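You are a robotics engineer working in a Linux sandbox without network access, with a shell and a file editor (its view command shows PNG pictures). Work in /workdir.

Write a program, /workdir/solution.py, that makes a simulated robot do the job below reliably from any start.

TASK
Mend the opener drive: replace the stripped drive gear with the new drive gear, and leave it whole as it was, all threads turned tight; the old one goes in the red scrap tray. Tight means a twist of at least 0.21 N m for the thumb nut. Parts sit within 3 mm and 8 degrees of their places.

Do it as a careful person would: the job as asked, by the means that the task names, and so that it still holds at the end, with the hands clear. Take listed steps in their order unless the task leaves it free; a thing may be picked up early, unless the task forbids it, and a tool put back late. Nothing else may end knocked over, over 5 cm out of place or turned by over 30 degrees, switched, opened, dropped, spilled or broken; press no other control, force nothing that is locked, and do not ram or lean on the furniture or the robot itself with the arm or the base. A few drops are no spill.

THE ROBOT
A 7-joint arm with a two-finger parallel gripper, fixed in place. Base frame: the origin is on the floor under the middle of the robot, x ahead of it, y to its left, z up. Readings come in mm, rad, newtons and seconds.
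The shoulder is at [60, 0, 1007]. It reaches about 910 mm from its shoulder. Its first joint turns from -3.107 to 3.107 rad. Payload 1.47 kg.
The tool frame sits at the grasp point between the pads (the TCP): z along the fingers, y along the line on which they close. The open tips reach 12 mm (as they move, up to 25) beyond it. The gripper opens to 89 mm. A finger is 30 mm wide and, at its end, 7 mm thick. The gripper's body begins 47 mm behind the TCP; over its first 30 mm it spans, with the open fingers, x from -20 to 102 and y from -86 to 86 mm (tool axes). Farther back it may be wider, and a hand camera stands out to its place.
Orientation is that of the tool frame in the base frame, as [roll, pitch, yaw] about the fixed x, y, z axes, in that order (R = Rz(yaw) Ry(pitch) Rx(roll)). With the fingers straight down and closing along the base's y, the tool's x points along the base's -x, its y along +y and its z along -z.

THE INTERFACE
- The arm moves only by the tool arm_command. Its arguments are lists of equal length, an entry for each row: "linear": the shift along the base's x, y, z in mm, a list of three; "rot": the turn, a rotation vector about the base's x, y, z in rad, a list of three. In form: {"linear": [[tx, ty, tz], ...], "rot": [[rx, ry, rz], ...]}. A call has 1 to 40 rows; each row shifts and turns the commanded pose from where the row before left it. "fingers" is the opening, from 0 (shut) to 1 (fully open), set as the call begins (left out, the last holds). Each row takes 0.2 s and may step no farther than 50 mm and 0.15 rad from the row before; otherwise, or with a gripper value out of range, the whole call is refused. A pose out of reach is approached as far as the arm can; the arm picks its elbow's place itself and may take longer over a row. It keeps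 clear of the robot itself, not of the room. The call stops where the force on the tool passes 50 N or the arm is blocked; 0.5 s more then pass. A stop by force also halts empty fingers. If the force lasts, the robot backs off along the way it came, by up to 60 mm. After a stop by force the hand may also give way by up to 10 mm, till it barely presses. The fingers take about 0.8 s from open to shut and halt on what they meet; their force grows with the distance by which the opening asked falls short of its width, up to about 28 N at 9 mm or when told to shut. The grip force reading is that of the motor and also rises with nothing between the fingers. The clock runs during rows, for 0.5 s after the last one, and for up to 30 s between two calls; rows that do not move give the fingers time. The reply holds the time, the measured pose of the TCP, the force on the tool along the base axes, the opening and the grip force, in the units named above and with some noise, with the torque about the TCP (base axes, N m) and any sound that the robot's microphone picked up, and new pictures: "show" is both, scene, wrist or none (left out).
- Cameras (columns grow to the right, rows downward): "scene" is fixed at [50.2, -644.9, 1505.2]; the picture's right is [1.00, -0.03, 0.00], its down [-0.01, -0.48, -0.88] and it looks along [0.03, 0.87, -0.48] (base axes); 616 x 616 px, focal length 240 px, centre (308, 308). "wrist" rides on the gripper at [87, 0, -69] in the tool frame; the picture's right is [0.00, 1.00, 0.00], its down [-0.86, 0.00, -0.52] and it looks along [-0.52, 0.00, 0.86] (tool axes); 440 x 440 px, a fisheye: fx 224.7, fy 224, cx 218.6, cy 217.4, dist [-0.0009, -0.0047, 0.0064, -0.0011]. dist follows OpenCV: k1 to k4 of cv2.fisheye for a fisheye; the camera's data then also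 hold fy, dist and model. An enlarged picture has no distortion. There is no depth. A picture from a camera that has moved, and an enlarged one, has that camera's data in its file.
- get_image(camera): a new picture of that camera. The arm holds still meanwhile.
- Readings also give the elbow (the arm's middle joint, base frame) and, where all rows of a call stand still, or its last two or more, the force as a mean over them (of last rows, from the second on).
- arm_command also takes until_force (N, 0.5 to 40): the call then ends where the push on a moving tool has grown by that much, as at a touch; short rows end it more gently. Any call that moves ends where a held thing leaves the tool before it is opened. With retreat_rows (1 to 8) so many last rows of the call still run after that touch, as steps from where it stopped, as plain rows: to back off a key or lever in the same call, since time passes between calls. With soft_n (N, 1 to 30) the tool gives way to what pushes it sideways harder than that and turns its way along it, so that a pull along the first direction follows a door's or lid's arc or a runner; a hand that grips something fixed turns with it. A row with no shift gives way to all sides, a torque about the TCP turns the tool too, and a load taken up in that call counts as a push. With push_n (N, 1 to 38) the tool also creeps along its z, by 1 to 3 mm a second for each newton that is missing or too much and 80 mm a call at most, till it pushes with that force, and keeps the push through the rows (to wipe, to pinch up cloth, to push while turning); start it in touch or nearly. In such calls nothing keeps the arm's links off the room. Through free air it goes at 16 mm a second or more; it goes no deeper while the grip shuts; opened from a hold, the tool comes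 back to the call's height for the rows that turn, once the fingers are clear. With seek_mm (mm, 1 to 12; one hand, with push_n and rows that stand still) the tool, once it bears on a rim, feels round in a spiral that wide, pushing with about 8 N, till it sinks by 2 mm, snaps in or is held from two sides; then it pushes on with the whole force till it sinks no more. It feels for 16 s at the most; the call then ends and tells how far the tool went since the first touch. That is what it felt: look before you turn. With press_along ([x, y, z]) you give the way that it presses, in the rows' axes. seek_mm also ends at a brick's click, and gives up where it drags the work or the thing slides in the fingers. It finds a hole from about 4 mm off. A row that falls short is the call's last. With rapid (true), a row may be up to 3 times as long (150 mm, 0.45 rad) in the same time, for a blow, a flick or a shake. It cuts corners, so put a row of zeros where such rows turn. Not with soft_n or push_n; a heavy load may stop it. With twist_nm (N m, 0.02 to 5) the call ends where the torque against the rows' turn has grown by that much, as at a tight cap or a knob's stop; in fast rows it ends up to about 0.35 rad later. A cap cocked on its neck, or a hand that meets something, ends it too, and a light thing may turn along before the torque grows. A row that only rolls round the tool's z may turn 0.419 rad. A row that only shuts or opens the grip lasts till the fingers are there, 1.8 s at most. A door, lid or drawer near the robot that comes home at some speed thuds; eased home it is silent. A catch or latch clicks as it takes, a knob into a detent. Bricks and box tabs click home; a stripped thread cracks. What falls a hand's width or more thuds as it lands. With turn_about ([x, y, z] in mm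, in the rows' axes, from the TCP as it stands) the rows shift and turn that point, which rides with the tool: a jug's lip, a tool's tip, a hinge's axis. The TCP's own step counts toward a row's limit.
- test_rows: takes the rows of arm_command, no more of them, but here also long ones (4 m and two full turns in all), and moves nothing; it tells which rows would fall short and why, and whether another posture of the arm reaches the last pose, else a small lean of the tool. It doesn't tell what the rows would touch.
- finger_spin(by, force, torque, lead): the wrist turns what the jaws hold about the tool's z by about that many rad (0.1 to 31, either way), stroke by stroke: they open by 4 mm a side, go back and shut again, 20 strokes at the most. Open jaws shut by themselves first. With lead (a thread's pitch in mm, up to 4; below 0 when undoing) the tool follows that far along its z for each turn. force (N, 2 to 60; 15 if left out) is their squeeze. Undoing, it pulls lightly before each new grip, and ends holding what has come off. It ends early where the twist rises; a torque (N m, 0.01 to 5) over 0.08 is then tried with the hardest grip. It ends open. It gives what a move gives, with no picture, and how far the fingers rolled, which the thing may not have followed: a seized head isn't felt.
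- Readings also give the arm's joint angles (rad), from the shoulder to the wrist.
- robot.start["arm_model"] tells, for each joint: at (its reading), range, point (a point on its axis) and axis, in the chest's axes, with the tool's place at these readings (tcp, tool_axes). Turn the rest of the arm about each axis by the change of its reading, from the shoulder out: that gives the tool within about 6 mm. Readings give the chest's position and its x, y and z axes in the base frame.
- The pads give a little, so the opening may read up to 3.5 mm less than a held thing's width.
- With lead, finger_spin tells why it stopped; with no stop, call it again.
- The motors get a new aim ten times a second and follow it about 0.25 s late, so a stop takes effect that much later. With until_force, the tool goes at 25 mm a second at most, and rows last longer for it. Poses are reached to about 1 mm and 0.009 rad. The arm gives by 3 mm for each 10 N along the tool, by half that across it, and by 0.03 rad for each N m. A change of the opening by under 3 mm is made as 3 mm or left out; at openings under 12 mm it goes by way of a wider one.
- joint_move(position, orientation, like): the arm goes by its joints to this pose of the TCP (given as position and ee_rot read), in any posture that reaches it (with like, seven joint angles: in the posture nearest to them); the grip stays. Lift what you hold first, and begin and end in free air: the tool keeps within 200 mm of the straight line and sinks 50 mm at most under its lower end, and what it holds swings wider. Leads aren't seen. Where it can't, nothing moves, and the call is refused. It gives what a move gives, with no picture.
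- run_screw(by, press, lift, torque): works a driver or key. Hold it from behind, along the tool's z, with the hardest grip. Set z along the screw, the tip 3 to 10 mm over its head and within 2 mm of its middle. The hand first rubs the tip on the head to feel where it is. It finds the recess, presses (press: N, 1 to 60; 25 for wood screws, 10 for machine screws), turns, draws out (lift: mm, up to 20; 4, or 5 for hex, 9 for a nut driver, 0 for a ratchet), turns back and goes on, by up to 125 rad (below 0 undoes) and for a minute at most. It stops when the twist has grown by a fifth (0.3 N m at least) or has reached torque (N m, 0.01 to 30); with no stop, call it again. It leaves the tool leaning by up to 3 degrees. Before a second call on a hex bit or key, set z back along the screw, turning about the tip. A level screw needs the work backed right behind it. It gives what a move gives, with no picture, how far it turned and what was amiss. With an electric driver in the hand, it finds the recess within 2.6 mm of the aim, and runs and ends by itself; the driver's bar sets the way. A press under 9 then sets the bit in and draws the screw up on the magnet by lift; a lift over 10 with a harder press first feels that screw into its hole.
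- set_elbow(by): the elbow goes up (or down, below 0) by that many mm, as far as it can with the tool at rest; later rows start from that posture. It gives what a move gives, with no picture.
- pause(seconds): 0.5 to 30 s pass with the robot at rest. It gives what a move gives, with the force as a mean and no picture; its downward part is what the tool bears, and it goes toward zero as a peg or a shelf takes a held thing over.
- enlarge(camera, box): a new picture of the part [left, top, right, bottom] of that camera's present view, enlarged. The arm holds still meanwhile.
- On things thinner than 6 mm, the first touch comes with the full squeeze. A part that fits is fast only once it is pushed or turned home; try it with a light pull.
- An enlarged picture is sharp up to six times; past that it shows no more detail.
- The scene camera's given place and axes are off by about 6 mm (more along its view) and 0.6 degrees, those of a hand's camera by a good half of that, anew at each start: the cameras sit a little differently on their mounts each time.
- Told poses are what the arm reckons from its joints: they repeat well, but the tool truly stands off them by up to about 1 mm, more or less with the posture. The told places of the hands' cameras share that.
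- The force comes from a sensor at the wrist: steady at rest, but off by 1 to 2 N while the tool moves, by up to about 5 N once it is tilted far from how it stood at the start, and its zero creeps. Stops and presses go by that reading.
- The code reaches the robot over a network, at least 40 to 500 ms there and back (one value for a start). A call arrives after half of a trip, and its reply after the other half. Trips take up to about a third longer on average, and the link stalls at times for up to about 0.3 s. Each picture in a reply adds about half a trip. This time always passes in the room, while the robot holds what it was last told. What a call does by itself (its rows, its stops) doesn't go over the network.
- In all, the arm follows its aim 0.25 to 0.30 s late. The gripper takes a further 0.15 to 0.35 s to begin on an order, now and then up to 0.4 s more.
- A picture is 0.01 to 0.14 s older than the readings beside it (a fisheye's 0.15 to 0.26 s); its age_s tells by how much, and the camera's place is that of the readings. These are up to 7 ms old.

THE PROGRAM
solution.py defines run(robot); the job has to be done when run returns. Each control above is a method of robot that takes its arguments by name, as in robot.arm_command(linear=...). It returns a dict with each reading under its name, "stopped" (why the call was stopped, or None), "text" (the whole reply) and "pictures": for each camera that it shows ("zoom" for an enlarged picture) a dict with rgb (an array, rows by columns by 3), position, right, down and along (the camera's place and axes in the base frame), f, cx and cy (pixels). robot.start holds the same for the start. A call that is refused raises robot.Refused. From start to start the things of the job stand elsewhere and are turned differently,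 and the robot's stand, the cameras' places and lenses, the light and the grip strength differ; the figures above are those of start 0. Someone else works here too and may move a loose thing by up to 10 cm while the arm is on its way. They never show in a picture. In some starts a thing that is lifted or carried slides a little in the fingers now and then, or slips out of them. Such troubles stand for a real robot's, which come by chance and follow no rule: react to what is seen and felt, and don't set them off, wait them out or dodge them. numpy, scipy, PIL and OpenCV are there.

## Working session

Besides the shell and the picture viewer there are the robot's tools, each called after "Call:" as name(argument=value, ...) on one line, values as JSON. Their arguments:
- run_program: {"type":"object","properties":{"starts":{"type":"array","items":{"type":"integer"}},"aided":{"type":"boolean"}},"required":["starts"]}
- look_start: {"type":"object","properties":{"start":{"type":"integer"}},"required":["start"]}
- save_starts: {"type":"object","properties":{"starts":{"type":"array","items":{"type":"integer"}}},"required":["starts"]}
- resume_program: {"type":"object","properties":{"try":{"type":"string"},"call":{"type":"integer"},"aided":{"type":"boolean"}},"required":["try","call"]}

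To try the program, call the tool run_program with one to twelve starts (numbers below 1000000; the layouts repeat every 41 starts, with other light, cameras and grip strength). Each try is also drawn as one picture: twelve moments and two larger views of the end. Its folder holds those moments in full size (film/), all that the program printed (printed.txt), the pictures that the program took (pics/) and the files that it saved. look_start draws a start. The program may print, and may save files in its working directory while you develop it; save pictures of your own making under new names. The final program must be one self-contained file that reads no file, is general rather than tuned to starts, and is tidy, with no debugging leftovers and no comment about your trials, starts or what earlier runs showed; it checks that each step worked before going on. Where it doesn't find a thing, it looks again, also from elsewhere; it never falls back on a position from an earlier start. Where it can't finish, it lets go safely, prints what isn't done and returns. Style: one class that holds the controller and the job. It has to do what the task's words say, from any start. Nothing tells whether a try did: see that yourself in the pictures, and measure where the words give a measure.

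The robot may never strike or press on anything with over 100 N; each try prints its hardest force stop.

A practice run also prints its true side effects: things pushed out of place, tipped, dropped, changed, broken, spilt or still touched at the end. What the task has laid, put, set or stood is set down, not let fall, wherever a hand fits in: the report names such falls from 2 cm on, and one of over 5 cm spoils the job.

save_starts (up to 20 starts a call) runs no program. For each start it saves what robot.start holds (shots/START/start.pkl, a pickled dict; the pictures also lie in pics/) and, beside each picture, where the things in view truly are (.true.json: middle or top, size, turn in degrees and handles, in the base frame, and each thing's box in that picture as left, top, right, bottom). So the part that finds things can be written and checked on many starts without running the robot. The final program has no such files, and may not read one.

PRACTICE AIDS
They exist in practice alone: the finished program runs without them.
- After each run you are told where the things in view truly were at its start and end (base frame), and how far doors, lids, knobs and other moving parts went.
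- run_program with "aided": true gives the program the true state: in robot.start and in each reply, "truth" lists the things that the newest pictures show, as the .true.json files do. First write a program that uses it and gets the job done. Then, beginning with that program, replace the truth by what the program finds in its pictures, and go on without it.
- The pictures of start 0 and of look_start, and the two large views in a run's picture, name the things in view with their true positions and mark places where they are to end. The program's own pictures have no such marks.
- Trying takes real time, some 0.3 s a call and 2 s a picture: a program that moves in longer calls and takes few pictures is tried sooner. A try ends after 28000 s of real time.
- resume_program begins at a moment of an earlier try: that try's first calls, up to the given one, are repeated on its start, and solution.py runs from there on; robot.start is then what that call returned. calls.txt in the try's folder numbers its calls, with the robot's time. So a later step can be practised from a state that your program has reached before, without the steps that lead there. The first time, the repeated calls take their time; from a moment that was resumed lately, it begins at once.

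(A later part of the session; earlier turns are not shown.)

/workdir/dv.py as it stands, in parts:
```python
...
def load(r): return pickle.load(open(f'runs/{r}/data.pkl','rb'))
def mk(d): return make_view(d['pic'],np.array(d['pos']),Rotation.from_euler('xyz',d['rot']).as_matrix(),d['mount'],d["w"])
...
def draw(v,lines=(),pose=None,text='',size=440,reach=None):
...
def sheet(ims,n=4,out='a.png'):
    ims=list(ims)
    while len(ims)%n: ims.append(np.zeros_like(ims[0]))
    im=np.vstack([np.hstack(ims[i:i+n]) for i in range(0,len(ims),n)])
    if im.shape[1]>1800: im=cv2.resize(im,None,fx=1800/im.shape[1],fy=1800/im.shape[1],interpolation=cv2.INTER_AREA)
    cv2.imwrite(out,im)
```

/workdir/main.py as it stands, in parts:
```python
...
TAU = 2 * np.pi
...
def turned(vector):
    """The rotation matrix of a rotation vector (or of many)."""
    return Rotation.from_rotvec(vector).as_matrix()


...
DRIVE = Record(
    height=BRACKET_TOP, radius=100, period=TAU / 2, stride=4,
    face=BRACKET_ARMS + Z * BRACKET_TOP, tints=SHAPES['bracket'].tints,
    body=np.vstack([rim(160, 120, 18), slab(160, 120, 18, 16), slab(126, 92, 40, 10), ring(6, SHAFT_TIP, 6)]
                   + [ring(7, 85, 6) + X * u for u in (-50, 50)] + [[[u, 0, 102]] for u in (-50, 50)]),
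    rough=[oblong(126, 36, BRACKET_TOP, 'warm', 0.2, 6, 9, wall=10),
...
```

```bash
cd /workdir; awk '/> bring \(bush, put_on/{f=1} f{print; n++} n>60{exit}' runs/033_start102/log.txt | sed 's/  */ /g' | cut -c1-260 | grep -v "~ search"
```

```text
> bring (bush, put_on) t404 call 258
 > locate (bush) {'fallen': True} t404 call 258
 . 259 t406 [-145.31 111.58 0.1 ] [ 0. 0. -0.] ((fingers, 0.38)) -> [554.6, 171.5, 902.7] F [-0.3, -0.1, -0.4] T -0.01 w 33.9 q7 -1.157 q3 0.384 
 . elbow [554.8, 171.8, 902.9] [-0.023, 0.26, 0.386, 1.929, -0.115, 0.974, -1.159]
 > sight (bush, [554.69 171.98 740.22], 110, (0, 30, 65, 100)) t407 call 260
 * view 36
 > inspect (bush, P([555.69 172.98 740.2 ] yaw 0.0 tilt 0.0 sc 0.86)) t408 call 262
 * view 37
 ~ fit P([555.63 171.48 737.5 ] yaw 0.5 tilt 0.4 sc 0.95)
 ~ fit P([555.52 171.71 737.23] yaw -3.6 tilt 1.5 sc 0.52)
 < inspect P([555.6 172.6 740.18] yaw 35.8 tilt 0.0 sc 0.96) ERR [ 0.6 -0.4 0.18] yaw -9.2 tilt 0.0 vs 0 cpu 0.3
 < sight True ERR [ 0.6 -0.4 0.18] yaw 0.1 tilt 0.0 vs 0 cpu 0.5
 < locate None cpu 0.5
 > pick (bush) t408 call 263
 > approach (bush) t408 call 263
 > plan_grasp (bush) t408 call 263
 < plan_grasp (3.73, 0.00, 0.00, 0.00) cpu 0.3
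 . 264 t412 [0.92 0.62 0. ] [-0. -0. -0.98] ((fingers, 0.38)) -> [555.3, 172.7, 902.5] F [-0.3, 0.1, -0.1] T -0.01 w 33.9 q7 -0.202 q3 0.271 
 . 265 t414 [ 0. 0. -83.58] [ 0. -0. 0.] () -> [555.0, 172.6, 819.0] F [0.1, 0.0, -0.3] T -0.01 w 33.9 q7 -0.168 q3 0.248 
 > inspect (bush, P([555.6 172.6 740.18] yaw -89.9 tilt 0.0 sc 0.96)) t414 call 265
 * view 38
 ~ fit P([554.76 172.33 739.5 ] yaw -89.7 tilt 0.2 sc 0.86)
 ~ fit P([555.37 172.74 740.28] yaw -89.6 tilt 1.4 sc 0.52)
 < inspect P([555.08 172.59 740.19] yaw -66.6 tilt 0.0 sc 0.90) ERR [ 0.08 -0.41 0.19] yaw 0.9 tilt 0.0 vs 0 cpu 0.3
 < approach (3.73, 0.00, 0.00, 0.00) cpu 0.7
 . 268 t418 [ -0.52 -0.01 -49.99] [ 0. -0. 0.] ((until_force, 8)) -> [554.1, 172.9, 768.9] F [0.1, 0.0, 0.0] T -0.01 w 33.9 q7 -0.141 q3 0.223 
 . 269 t419 [0.38 0. 0.02] [-0. -0. 0.] ((until_force, 8)) -> [555.1, 173.3, 769.9] F [0.0, -0.1, -0.1] T -0.01 w 33.9 q7 -0.141 q3 0.223 
 . 270 t420 [0. 0. 0.] [0. 0. 0.] ((fingers, 0.00)) -> [555.0, 173.3, 769.8] F [-0.1, -0.1, -0.1] T -0.02 w 22.1 q7 -0.141 q3 0.223 
 . 271 t423 [ 0. 0. 136.35] [-0. -0. 0.] () -> [554.7, 172.7, 829.4] F [0.2, 0.0, -0.4] T -0.01 w 0.0 q7 -0.173 q3 0.25 stopped in row 11: the held thing left the tool; the commanded pose is now the measured on 
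 < pick RAISED InterruptedError()
 > recover (bush) t423 call 271
 . 272 t424 [0. 0. 0.] [0. 0. 0.] ((fingers, 0.38)) -> [554.6, 172.7, 829.0] F [0.0, 0.0, -0.5] T -0.01 w 33.9 q7 -0.173 q3 0.25 
 > locate (bush) {'fallen': True} t427 call 273
 . 274 t429 [ 0. 0. 73.8] [0. 0. 0.] () -> [554.6, 172.7, 903.4] F [0.1, 0.0, -0.5] T -0.02 w 33.9 q7 -0.204 q3 0.267 
 . 275 t431 [-0.24 -0.15 0. ] [ 0. -0. 0.98] ((fingers, 0.38)) -> [554.5, 173.0, 903.1] F [0.0, 0.1, -0.3] T -0.01 w 33.9 q7 -1.157 q3 0.374 
 . elbow [554.6, 173.0, 903.4] [-0.007, 0.258, 0.372, 1.925, -0.117, 0.976, -1.155]
 > sight (bush, [554.46 172.55 799.79], 110, (0, 30, 65, 100)) t432 call 276
 * view 39
 > inspect (bush, P([552.46 179.55 740.2 ] yaw 0.0 tilt 0.0 sc 0.80)) t434 call 278
 * view 40
 ~ fit P([551.86 178. 737.99] yaw 3.0 tilt 0.5 sc 0.96)
 ~ fit P([551.83 178.32 737.9 ] yaw -5.3 tilt 1.4 sc 0.53)
 < inspect P([551.87 178.88 740.18] yaw 35.3 tilt 0.0 sc 0.98) ERR [-0.13 -0.12 0.18] yaw 0.3 tilt 0.0 vs 0 cpu 0.3
 < sight True ERR [-0.13 -0.12 0.18] yaw 10.1 tilt 0.0 vs 0 cpu 0.4
 < locate None cpu 0.5
```

```bash
cd /workdir; awk '/> bring \(bush, put_on/{f=1} f{print; n++} n>125{exit}' runs/033_start102/log.txt | sed 's/  */ /g' | cut -c1-260 | grep -v "~ search" | sed -n 46,85p; sed -n 1,10p runs/033_start95/log.txt | cut -c1-250
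cat > x8.py <<'E'
from dv import *
D=load('033_start95'); ims=[]
t=np.array([346.4,502.0,740.]); ax=turned(Z*-TAU/8)
for d in D[:11]:
    d=dict(d); d['mount']=np.zeros(6)
    ims.append(draw(mk(d),DRIVE.exact,(d['origin'],turned(Z*d['bearing'])),text=d['tag']))
sheet(ims)
E
python x8.py
```

```text
 < recover None cpu 0.5
 > pick (bush) t434 call 279
 > approach (bush) t434 call 279
 > plan_grasp (bush) t434 call 279
 < plan_grasp (-1.57, 0.00, 0.00, 0.00) cpu 0.3
 . 280 t436 [-2.6 6.33 0. ] [-0. -0. -0.] ((fingers, 0.38)) -> [551.7, 178.7, 903.2] F [0.0, 0.2, -0.3] T -0.02 w 33.9 q7 -1.143 q3 0.377 
 . elbow [551.8, 178.6, 903.3] [0.0, 0.257, 0.377, 1.93, -0.117, 0.976, -1.143]
 . 282 t438 [ 0. 0. -83.69] [ 0. 0. -0.] () -> [551.9, 179.2, 819.5] F [0.0, 0.1, 0.0] T -0.01 w 33.9 q7 -1.091 q3 0.344 
 > inspect (bush, P([551.87 178.88 740.18] yaw -89.9 tilt 0.0 sc 0.98)) t438 call 282
 * view 41
 ~ fit P([551.94 178.27 739.68] yaw -90.1 tilt 0.2 sc 0.94)
 ~ fit P([551.95 178.97 740.25] yaw -90.1 tilt 1.5 sc 0.52)
 < inspect P([551.93 178.62 740.18] yaw -73.1 tilt 0.0 sc 0.91) ERR [-0.07 -0.38 0.18] yaw 4.4 tilt 0.0 vs 0 cpu 0.3
 < approach (-1.57, 0.00, 0.00, 0.00) cpu 0.6
 . 285 t443 [ 0.06 -0.26 -50. ] [ 0. -0. 0.] ((until_force, 8)) -> [552.3, 178.7, 769.2] F [-0.1, 0.1, -0.2] T -0.01 w 33.9 q7 -1.056 q3 0.311 
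 . 286 t444 [0. 0. 0.] [0. 0. 0.] ((fingers, 0.00)) -> [552.6, 178.8, 769.8] F [0.2, 0.3, 0.4] T -0.02 w 21.6 q7 -1.056 q3 0.311 
 . 287 t446 [ 0. 0. 136.34] [ 0. -0. -0.] () -> [552.0, 179.1, 819.9] F [-0.5, 0.2, 0.0] T -0.02 w 0.0 q7 -1.091 q3 0.346 stopped in row 9: the held thing left the tool; the commanded pose is now the measured one 
 < pick RAISED InterruptedError()
 > recover (bush) t446 call 287
 . 288 t448 [0. 0. 0.] [0. 0. 0.] ((fingers, 0.38)) -> [551.9, 179.0, 820.2] F [-0.2, 0.2, -0.3] T -0.02 w 33.9 q7 -1.093 q3 0.346 
 > locate (bush) {'fallen': True} t450 call 289
 . 290 t452 [ 0. 0. 83.3] [ 0. -0. -0.] () -> [552.1, 179.3, 903.9] F [-0.2, 0.1, -0.4] T -0.01 w 33.9 q7 -1.141 q3 0.377 
 . 291 t453 [ 0.11 -0.18 -0.1 ] [ 0. 0. -0.] ((fingers, 0.38)) -> [552.1, 179.3, 903.5] F [0.0, 0.1, -0.4] T -0.03 w 33.9 q7 -1.141 q3 0.377 
 . elbow [552.1, 179.3, 903.5] [0.002, 0.258, 0.377, 1.927, -0.117, 0.977, -1.141]
 > sight (bush, [552.11 178.92 790.28], 110, (0, 30, 65, 100)) t454 call 292
 * view 42
 > inspect (bush, P([551.61 181.42 740.2 ] yaw 0.0 tilt 0.0 sc 0.83)) t456 call 294
 * view 43
 ~ fit P([552.05 179.24 738.22] yaw 7.8 tilt 0.5 sc 0.93)
 ~ fit P([551.9 179.87 738.65] yaw 9.3 tilt 2.0 sc 0.53)
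 < inspect P([552.03 180.08 740.18] yaw 38.1 tilt 0.0 sc 0.96) ERR [0.03 0.08 0.18] yaw 11.1 tilt 0.0 vs 0 cpu 0.3
 < sight True ERR [0.03 0.08 0.18] yaw -4.4 tilt 0.0 vs 0 cpu 0.4
 < locate None cpu 0.5
 < recover None cpu 0.5
 > pick (bush) t456 call 295
 > approach (bush) t456 call 295
 > plan_grasp (bush) t456 call 295
 < plan_grasp (-1.57, 0.00, 0.00, 0.00) cpu 0.3
 . 296 t458 [-0.07 1.16 0. ] [-0. -0. -0.] ((fingers, 0.38)) -> [551.7, 180.3, 903.3] F [-0.1, 0.1, -0.5] T -0.02 w 33.9 q7 -1.14 q3 0.379 
 . elbow [551.7, 180.2, 903.4] [0.002, 0.258, 0.379, 1.927, -0.117, 0.977, -1.14]
> find_drive ()  t0 call 0
  > drive_in (view-1, 0.35)  t0 call 0
    ~ search drive (P([344. 512. 740.] yaw 131.8 tilt 0.0 sc 0.65), P([468. 600. 740.] yaw 108.9 tilt 0.0 sc 0.07), P([392. 424. 740.] yaw 103.1 tilt 0.0 sc 0.06), P([264. 576. 740.] yaw 154.7 tilt 0.0 sc 0.05))
  < drive_in True  cpu 0.6
  . 1 t3 [ 299.26  472.02 1025.  ] [0] () -> [299.4, 472.6, 1025.2] F [-0.6, 0.2, 0.4] T 0.0 w 88.8 q7 -1.194 q3 0.019   
  * view 0
  > drive_in (view0, 0.45)  t4 call 3
    ~ search drive (P([356. 504. 740.] yaw 137.5 tilt 0.0 sc 0.82), P([456. 556. 740.] yaw 22.9 tilt 0.0 sc 0.09), P([276. 564. 740.] yaw 149.0 tilt 0.0 sc 0.07), P([688. 508. 740.] yaw 177.6 tilt 0.0 sc 0.07))
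  < drive_in True  cpu 1.6
  > calibrate ()  t4 call 3
```

View /workdir/a.png

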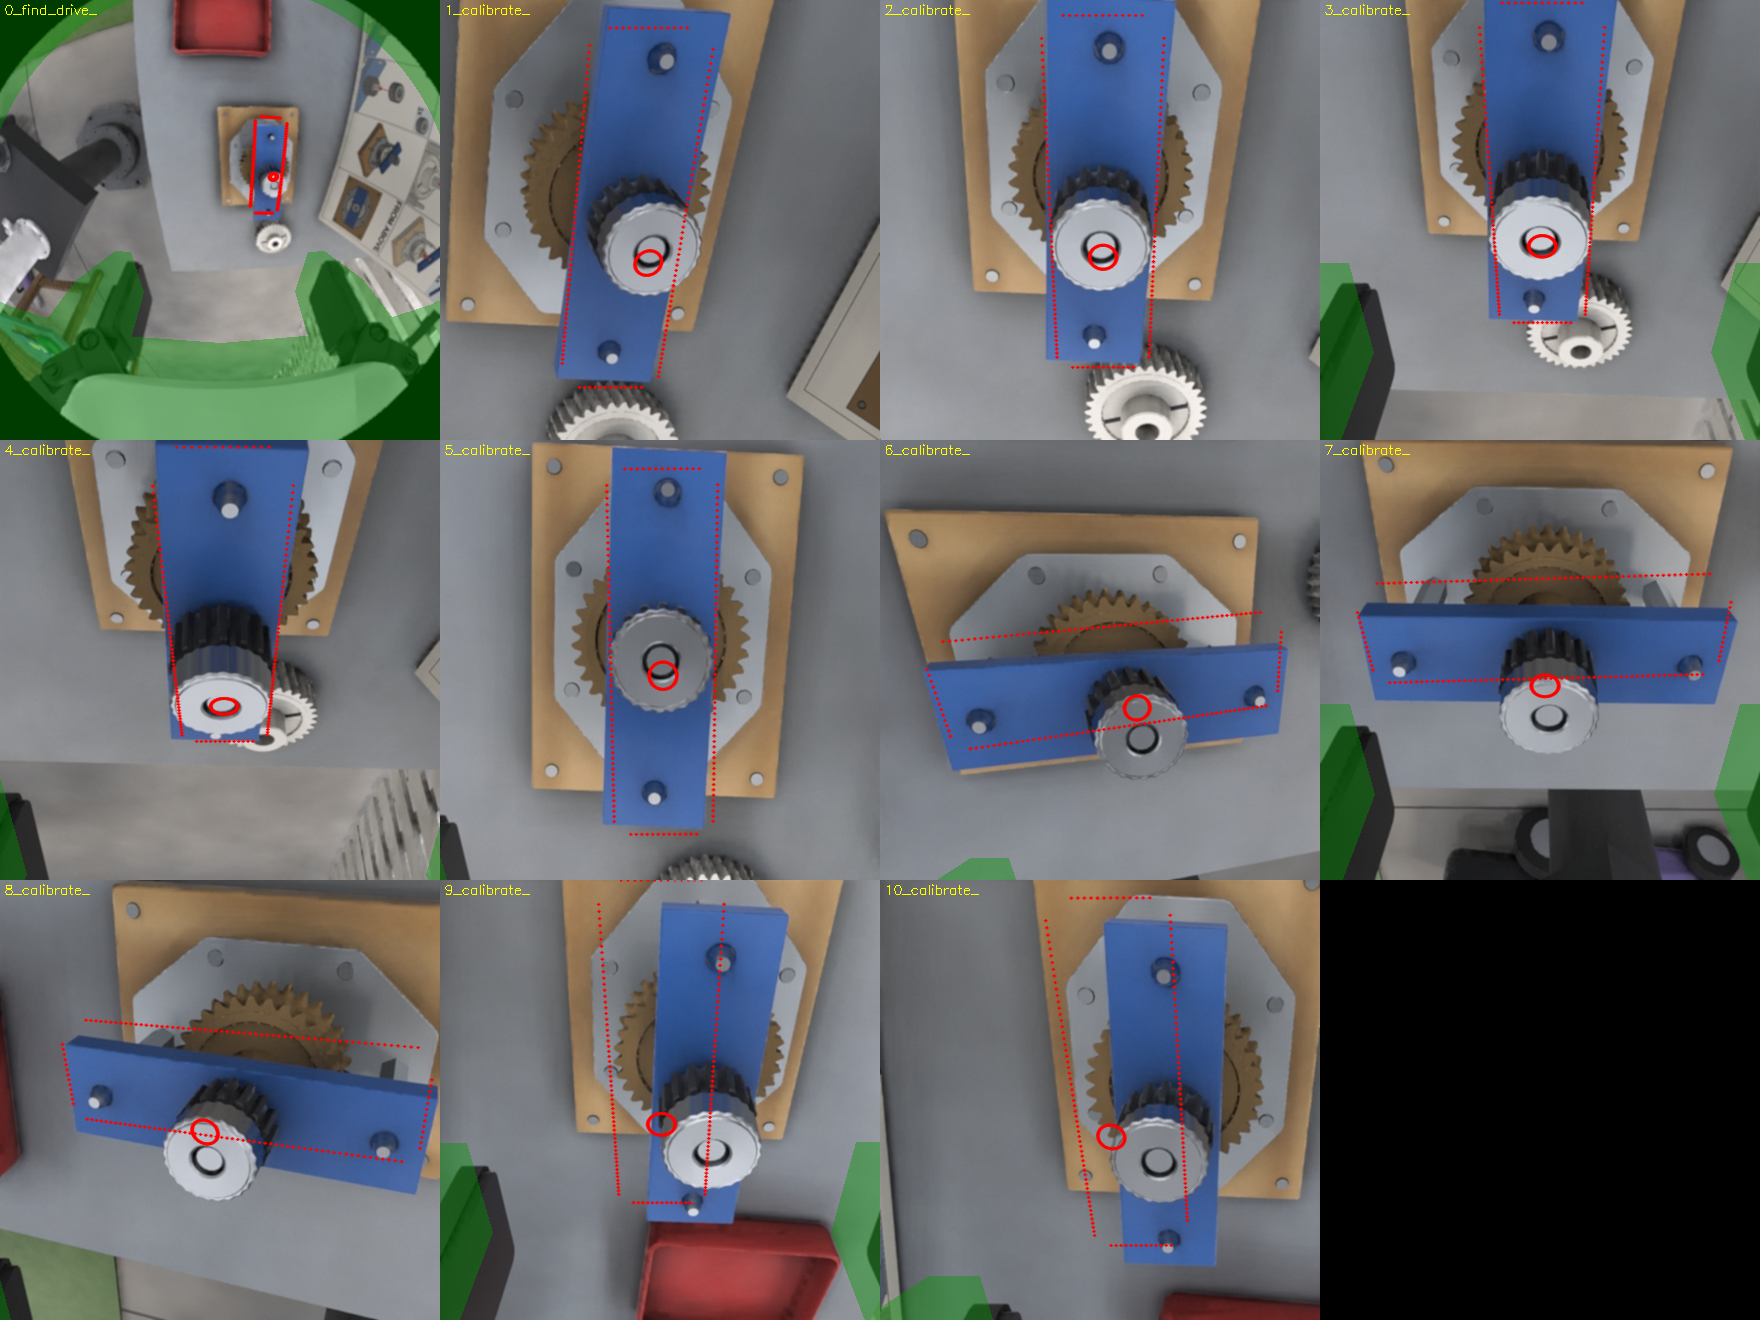

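```bash
cd /workdir && ls && wc -l main.py && sed -n 1,330p main.py
```

```text
__pycache__
a.png
aided.py
an.py
b.png
common.py
dbg.py
dv.py
e1.py
e2.py
e3.py
e4.py
e5.py
e6.py
ed.py
h_check.py
h_drop.py
h_flip.py
h_place.py
h_res.py
ik.py
m.py
main.py
main_v1.py
main_v2.py
main_v3.py
main_v4.py
main_v5.py
main_v6.py
main_v7.py
mech.py
mk.sh
mkres.py
mounts.pkl
ortho.py
pics
runs
sd.sh
shots
show.py
sk.sh
solution.py
start0
t1.py
t10.py
t11.py
t2.py
t3.py
t4.py
t5.py
t6.py
t7.py
t8.py
t9.py
tab.py
u1.py
u2.py
u3.py
u4.py
u5.py
v1.py
vis.py
w1.py
w2.py
w3.py
w4.py
w5.py
w6.py
x1.py
x2.py
x3.py
x4.py
x5.py
x6.py
x7.py
x8.py
1386 main.py
"""Mends the opener drive: takes the stack off the shaft, puts the stripped gear in the scrap tray,
builds the stack up again on the new gear and turns the thumb nut tight.

Lengths are in mm, angles in rad, forces in N and twists in N m. The drive's frame has its origin on
the bench under the shaft, u along the bracket and v away from the robot. The tool's heading is the
bearing in which its camera looks. A thing's foot is the middle of its underside.
"""
from types import SimpleNamespace as Record

import cv2
import numpy as np
from scipy.spatial.transform import Rotation

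X, Y, Z = np.eye(3)
TAU = 2 * np.pi

# The arm and the gripper.
SHOULDER = np.array([60.0, 0.0, 1007.0])
ARM_LENGTH, HAND_LENGTH, WRIST_OFFSET = 643.0, 247.0, 76.0
FULL_OPENING = 89.0
FINGER_PLAY = 12.0      # how much wider than a part the jaws open
WRIST_SWING = 2.0       # how far the last joint is turned to either side in a stroke
FINGERS_DOWN = np.diag([-1.0, 1.0, -1.0])
LYING_LEAN, INVERTED_LEAN = 0.12, 0.35  # the pitches at which parts are taken that have to be turned over
STEEP, STEEPEST = -0.5, -1.1    # the pitch from which the hand has to point sideways, and the least pitch

# The drive; heights count from the bench.
BENCH_HEIGHT = 740.0    # for the first look only; it is measured afterwards
BRACKET_TOP, SHAFT_TIP, CLEAR_HEIGHT, SURVEY_HEIGHT = 95.5, 122.8, 136.0, 265.0
TRAY_FLOOR = 4.0
THREAD_PITCH, THREAD_LENGTH = 1.5, 9.4
TWIST_AIM, TWIST_ENOUGH = 0.30, 0.24

GOOD_FIT = 0.55         # the share of a thing's edges that has to show where they belong
GLARE = np.log(200)     # the lightness from which a colour may be washed out


# ---------------------------------------------------------------- geometry

def altered(record, **changes):
    return Record(**{**vars(record), **changes})


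def wrap(angle, period=TAU):
    return (angle + period / 2) % period - period / 2


def turned(vector):
    """The rotation matrix of a rotation vector (or of many)."""
    return Rotation.from_rotvec(vector).as_matrix()


def turn_between(start, end):
    return Rotation.from_matrix(end @ start.T).as_rotvec()


def level(bearing):
    """The level unit vector at a bearing (or at many)."""
    return np.stack([np.cos(bearing), np.sin(bearing), np.zeros_like(bearing)], -1)


def bearing_of(vector):
    return np.arctan2(vector[1], vector[0])


def tilt_of(axes):
    return np.arccos(np.clip(axes[2, 2], -1, 1))


def upturned(shape, place):
    """The same pose, told from the part's other end."""
    return altered(place, foot=place.foot + place.axes[:, 2] * shape.height, axes=place.axes * [1, -1, -1])


def lowest(shape, place):
    """The height of a part's lowest point."""
    return min(placed(np.vstack([shape.body, shape.body * [1, 1, 0]]), place.foot, place.axes)[:, 2])


def resting(shape, point, axes, score=0.0):
    """The pose of a part that is turned that way and rests on the level of a point, with its middle over it."""
    foot = point - axes[:, 2] * shape.height / 2
    return Record(foot=foot + Z * (point[2] - lowest(shape, Record(foot=foot, axes=axes))), axes=axes, score=score)


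def middle_of(shape, place):
    return place.foot + place.axes[:, 2] * shape.height / 2


def overturned(shape, place):
    """Whether a round part leans too far to be gripped as it is when it stands."""
    return shape.waist is not None and tilt_of(place.axes) > 0.45


def inverted(shape, place):
    return overturned(shape, place) and tilt_of(place.axes) > 2.3


def grip_width(shape, place):
    return 2 * shape.radius if inverted(shape, place) else shape.width


def averted(shape, place, eye):
    """Whether it is a part's underside that faces the eye."""
    return place.axes[:, 2] @ (eye - place.foot) < shape.height / 2


def span(half, step):
    return np.arange(-half, half + step / 2, step)


def grid(*axes):
    return np.stack(np.meshgrid(*axes, indexing='ij'), -1).reshape(-1, len(axes))


def tool_axes(heading, pitch=0.0, roll=0.0):
    """The tool pointing down; pitch leans the fingers toward the heading."""
    return Rotation.from_euler('ZYX', [heading, -pitch, roll]).as_matrix() @ FINGERS_DOWN


def tip_reach(opening):
    """How far the finger tips stand out beyond the TCP at an opening."""
    return np.interp(opening, [0, 18, 30, 44, 60, 76, 89], [24.1, 25.2, 24.7, 23.4, 21.1, 16.9, 12.4])


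def in_reach(tcp, tool):
    """Whether the arm reaches this pose (or these places of the TCP)."""
    arm = tcp - HAND_LENGTH * tool[:, 2] - SHOULDER
    along = arm @ tool[:, 2]
    return np.hypot(np.sqrt((arm ** 2).sum(-1) - along ** 2) - WRIST_OFFSET, along) < ARM_LENGTH


def wrist_angle(tcp, heading):
    """About where the last joint stands at this place (or these places) and heading."""
    return wrap(np.arctan2(tcp[..., 1] - SHOULDER[1], tcp[..., 0] - SHOULDER[0]) - heading - TAU / 2)


def heading_for(tcp, wrist):
    """The heading at which, at this place, the last joint stands at about that angle."""
    return bearing_of(tcp - SHOULDER) - TAU / 2 - wrist


def angles_of(tcp, tool):
    """Heading, pitch and roll, the heading counted as the wrist has to turn to get there."""
    heading, pitch, roll = Rotation.from_matrix(tool @ FINGERS_DOWN).as_euler('ZYX')
    return np.array([heading_for(tcp, wrist_angle(tcp, heading)), -pitch, roll])


def hand_clearance(tcps, tool, opening, obstacles):
    """For each place of the TCP, how far the gripper and its camera stay from the obstacles' points."""
    x, y, z = np.moveaxis((obstacles - tcps[:, None]) @ tool, -1, 0)
    y, jaw, tip = np.abs(y), opening / 2, tip_reach(opening)
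    blocks = [(-15, 15, jaw - FINGER_PLAY / 2, jaw + 7, tip), (-15, 15, jaw, jaw + 14, tip - 10),
              (-16, 16, jaw, jaw + 30, -12), (-20, 20, jaw, jaw + 42, -30), (-35, 102, -80, 80, -47),
              (-70, 70, -70, 70, -100)]
    return np.min([np.max([back - x, x - front, inner - y, y - outer, z - end], 0).min(1)
                   for back, front, inner, outer, end in blocks], 0)


# ---------------------------------------------------------------- shapes
# An outline is a row of edge points with outward normals, in its thing's frame. It shows in a colour
# channel as a step of about the given size (outside less inside), read gap mm to either side of it.
# Where a wall under it faces the camera, the edge that shows is the foot of that wall.

def outline(points, normals, channel, step, gap, wall=0.0, signed=True):
    return Record(points=points, normals=normals, channel=channel, step=step, gap=gap, wall=wall, signed=signed)


def ring(radius, z, count=12):
    return level((np.arange(count) + 0.5) * TAU / count) * radius + Z * z


def circle(radius, z, channel, step, gap, count=24, x=0.0, **more):
    return outline(ring(radius, z, count) + X * x, ring(1, 0, count), channel, step, gap, **more)


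def toothed(radius, depth, teeth, z, channel, step, **more):
    angle = np.arange(4 * teeth) * TAU / (4 * teeth)
    normals = level(angle) + level(angle + TAU / 4) * (np.sin(teeth * angle) * depth * teeth / radius)[:, None]
    points = level(angle) * (radius + depth * np.cos(teeth * angle))[:, None] + Z * z
    return outline(points, normals / np.linalg.norm(normals, axis=1, keepdims=True), channel, step, 0.45, **more)


def oblong(length, width, z, channel, step, gap, pitch, **more):
    sides = ((X, length, width), (-X, length, width), (Y, width, length), (-Y, width, length))
    points, normals = zip(*[(normal * out / 2 + np.cross(Z, normal) * s + Z * z, normal) for normal, out, along in sides
                            for s in span(pitch * ((along / 2 - 4) // pitch), pitch)])
    return outline(np.array(points), np.array(normals), channel, step, gap, **more)


def slab(length, width, z, pitch=8):
    """Points that cover a level rectangle."""
    return grid(*[np.linspace(-side / 2, side / 2, int(side / pitch) + 2) for side in (length, width)], [z])


def rim(length, width, z):
    """Points that follow a level rectangle's edges closely."""
    points = slab(length, width, z, 4)
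    return points[np.abs(points[:, :2] / [length, width]).max(1) > 0.499]


def lying(shape, radii, channel, step, silhouette=True):
    """A round part on its side, about its middle and with its top toward x: the upper arcs of its two rims, and
    its flanks. The radii are spread evenly from its foot to its top."""
    angles = span(1.0, 0.25) * (1.0 if silhouette else 0.7)
    profile, lines = np.c_[np.linspace(-0.48, 0.48, len(radii)) * shape.height, radii], []
    for x, radius in profile[[0, -1]]:
        arc = X * x + radius * (np.outer(np.sin(angles), Y) + np.outer(np.cos(angles), Z))
        lines.append(outline(arc, np.sign(arc * X), channel, step, 1.2, wall=2 * arc[:, 2:] * silhouette))
    flanks = np.array([(x, side * radius, 0) for x, radius in profile[1:-1] for side in (-1, 1)])
    lines.append(outline(flanks, np.sign(flanks * Y), channel, step, 1.2, signed=silhouette))
    return altered(shape, rough=lines, face=grid((-2, 2), (-4, 4), [min(radii) - 0.5]))


def drive_gear(label, edge, tints):
    return Record(
        label=label, height=36, radius=34, width=28, tips=24, seat=46.5, teeth=32, period=TAU / 2, stride=2.5,
        waist=11, side=TAU / 4,
        body=np.vstack([ring(34, 22, 32), ring(22, 22, 16), ring(14, 36), [Z * 36]]), face=ring(27, 22), tints=tints,
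        rough=[circle(6.75, 36, 'light', 0.3, 2.5), circle(6.75, 36, 'light', 0.3, 1.5), edge],
        exact=[circle(6.7, 36.2, 'light', 0.15, 0.6, 60), toothed(32.45, -1.67, 32, 22, 'light', -0.1)])


# The fields of a shape:
#   width, tips   the width at which it is gripped, and the finger tips' height over its foot
#   waist, side   for a round part, its height for a grip upside down, and the tilt at which it lies on its side
#   seat, period  its foot's height on the drive, and the turn after which it looks the same
#   stride, body  the step of a search for it, and points on its upper side
#   face, tints   points on its face, and their colours as (channel, value, tolerance)
#   rough, exact  outlines for finding it and for measuring it
BRACKET_ARMS = grid((-40, -30, 30, 40), (-9, 9), [0])
SHAPES = {
    'nut': Record(
        label='thumb nut', height=12, radius=15, width=30, tips=2, seat=112.5, teeth=24, period=TAU / 24, stride=2,
        waist=6, side=TAU / 4,
        body=np.vstack([ring(15, 12, 16), [Z * 12]]), face=ring(10, 12), tints=[('warm', -0.03, 0.17)],
        rough=[circle(5.8, 12, 'light', 0.25, 2), circle(14.7, 11.5, 'light', 0.08, 2, signed=False)],
        exact=[circle(5.45, 11.1, 'light', 0.15, 0.6, 30), toothed(14.3, 0.3, 24, 11.3, 'light', -0.1, wall=1.55),
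               circle(12.95, 12, 'light', -0.1, 0.3, 60)]),
    'limit': Record(
        label='limit gear', height=16, radius=16, width=32, tips=2.5, seat=96.5, teeth=16, period=TAU / 16, stride=2,
        waist=8, side=TAU / 4,
        body=np.vstack([ring(16, 16, 16), [Z * 16]]), face=ring(10, 16), tints=[('warm', -0.03, 0.17)],
        rough=[circle(7, 16, 'light', 0.1, 2.5), circle(14.8, 16, 'light', 0.4, 3, wall=16)],
        exact=[circle(6.72, 15.6, 'light', 0.08, 0.6, 60), toothed(14.4, 1.23, 16, 15.6, 'light', 0.1, signed=False)]),
    'bracket': Record(
        label='shaft bracket', height=10, radius=65, width=36, tips=1.5, seat=85.5, teeth=0, period=TAU / 2, stride=4,
        waist=None, side=TAU / 4,
        body=slab(126, 36, 10), face=BRACKET_ARMS + Z * 10, tints=[('warm', -0.45, 0.28)],
        rough=[oblong(126, 36, 10, 'warm', 0.2, 6, 9, wall=10), oblong(126, 36, 10, 'warm', 0.2, 3, 9, wall=10)],
        exact=[oblong(126, 36, 10, 'warm', 0.1, 0.8, 2, wall=10),
               circle(11.75, 10, 'light', 0.1, 0.6, 40, signed=False),
               *(circle(4.25, 10, 'light', 0.1, 0.6, x=x, signed=False) for x in (-50, 50))]),
    'bush': Record(
        label='bronze bushing', height=14, radius=14, width=22, tips=4.3, seat=82.5, teeth=0, period=TAU / 16,
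        stride=1.5, waist=1.5, side=1.83, body=np.vstack([ring(14, 3, 16), ring(11, 14)]),
        face=ring(8.4, 14), tints=[('warm', 0.55, 0.27), ('red', 0.2, 0.17)],
        rough=[circle(6.75, 14, 'light', 0.2, 1.6), circle(10.3, 14, 'light', 0.1, 1.6, signed=False)],
        exact=[circle(6.75, 14, 'light', 0.15, 0.6, 60), circle(9.9, 14, 'light', -0.1, 0.5, 60),
               circle(14, 2.5, 'warm', -0.1, 0.6, 40, wall=2)]),
    'old': drive_gear('stripped drive gear', circle(32, 22, 'red', 0.06, 4.5, signed=False),
                      [('warm', 0.36, 0.22), ('red', 0.1, 0.13)]),
    'new': drive_gear('new drive gear', circle(32, 22, 'light', -0.1, 4.5), [('warm', 0.0, 0.17)]),
    'tray': Record(
        label='scrap tray', height=30, radius=90, teeth=0, period=TAU / 4, stride=5,
        body=np.vstack([rim(130, 130, 30), rim(122, 122, 30), slab(110, 110, TRAY_FLOOR, 14)]),
        face=ring(52, TRAY_FLOOR), tints=[('red', 0.55, 0.3)],
        rough=[oblong(130, 130, 30, 'red', -0.2, 9, 14, wall=30), oblong(130, 130, 30, 'red', -0.2, 5, 14, wall=30)]),
}
# The parts whose underside looks otherwise than their top, each as if it stood on its head.
UNDERSIDES = {
    'bush': altered(SHAPES['bush'], face=ring(10.5, 14),
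                    rough=[circle(6.75, 14, 'light', 0.2, 1.6), circle(14, 14, 'warm', -0.2, 2, wall=3)],
                    exact=[circle(6.75, 14, 'light', 0.15, 0.6, 60), circle(14, 13.5, 'warm', -0.1, 0.6, 60, wall=2)]),
}
# The parts that may come to lie on their side.
LYING = {
    'nut': lying(SHAPES['nut'], [14.6] * 7, 'light', -0.15, silhouette=False),
    'limit': lying(SHAPES['limit'], [15] * 7, 'light', 0.3),
    'bush': lying(SHAPES['bush'], [13.8, 14] + [11] * 6 + [10.3], 'warm', -0.25),
}
STACK = ('nut', 'limit', 'bracket', 'bush', 'old')
DRIVE = Record(
    height=BRACKET_TOP, radius=100, period=TAU / 2, stride=4,
    face=BRACKET_ARMS + Z * BRACKET_TOP, tints=SHAPES['bracket'].tints,
    body=np.vstack([rim(160, 120, 18), slab(160, 120, 18, 16), slab(126, 92, 40, 10), ring(6, SHAFT_TIP, 6)]
                   + [ring(7, 85, 6) + X * u for u in (-50, 50)] + [[[u, 0, 102]] for u in (-50, 50)]),
    rough=[oblong(126, 36, BRACKET_TOP, 'warm', 0.2, 6, 9, wall=10),
           oblong(160, 120, 18, 'warm', -0.15, 8, 14, wall=18)],
    exact=[oblong(125.9, 35.9, BRACKET_TOP, 'warm', 0.1, 0.8, 2, wall=10),
           circle(4.1, SHAFT_TIP, 'light', -0.25, 0.6, 72)])


# ---------------------------------------------------------------- pictures

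def project(view, points):
    """The pixels at which points of the base frame show."""
    x, y, z = np.moveaxis((points - view.eye) @ view.axes, -1, 0)
    lens = view.lens
    if lens.get('model') == 'fisheye':
        r = np.hypot(x, y) + 1e-9
        t = np.arctan2(r, z)
        scale = t * np.polyval([*lens['dist'][::-1], 1], t * t) / r
    else:
        scale = 1 / np.maximum(z, 1e-3)
    return np.stack([lens['cx'] + lens['f'] * scale * x, lens['cy'] + lens.get('fy', lens['f']) * scale * y], -1)


def remount(view, mount):
    """Corrects the told place of a camera by a shift and a turn in the tool's axes."""
    lens = view.lens
    view.eye = lens['position'] + view.tool @ mount[:3]
    view.axes = turned(view.tool @ mount[3:]) @ np.array([lens['right'], lens['down'], lens['along']]).T
    return view


def make_view(picture, tcp, tool, mount, opening=None):
    """A picture as three channels whose steps hardly depend on the light. Given the opening, the gripper
    is blanked out."""
    view = remount(Record(lens=picture, tcp=tcp, tool=tool), mount)
    rgb = cv2.GaussianBlur(picture['rgb'].astype(np.float32), (0, 0), 0.8)
    if opening is not None:
        mask = np.zeros(rgb.shape[:2], np.uint8)
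        jaw, tip = opening / 2 + 1, tip_reach(opening)
        finger = [(jaw, tip), (jaw + 9, tip), (jaw + 22, -10), (72, -36), (jaw, -47)]
        solids = [np.array([(x, side * y, z) for x in (-15, 16) for y, z in finger]) for side in (-1, 1)]
        for corners in solids + [grid((-25, 35), (y, y + 25), (-44, -75)) for y in range(-100, 100, 25)]:
            cv2.fillConvexPoly(mask, cv2.convexHull(project(view, corners @ tool.T + tcp).astype(np.int32)), 1)
        if picture.get('model') == 'fisheye':
            rows, columns = np.indices(mask.shape)
```

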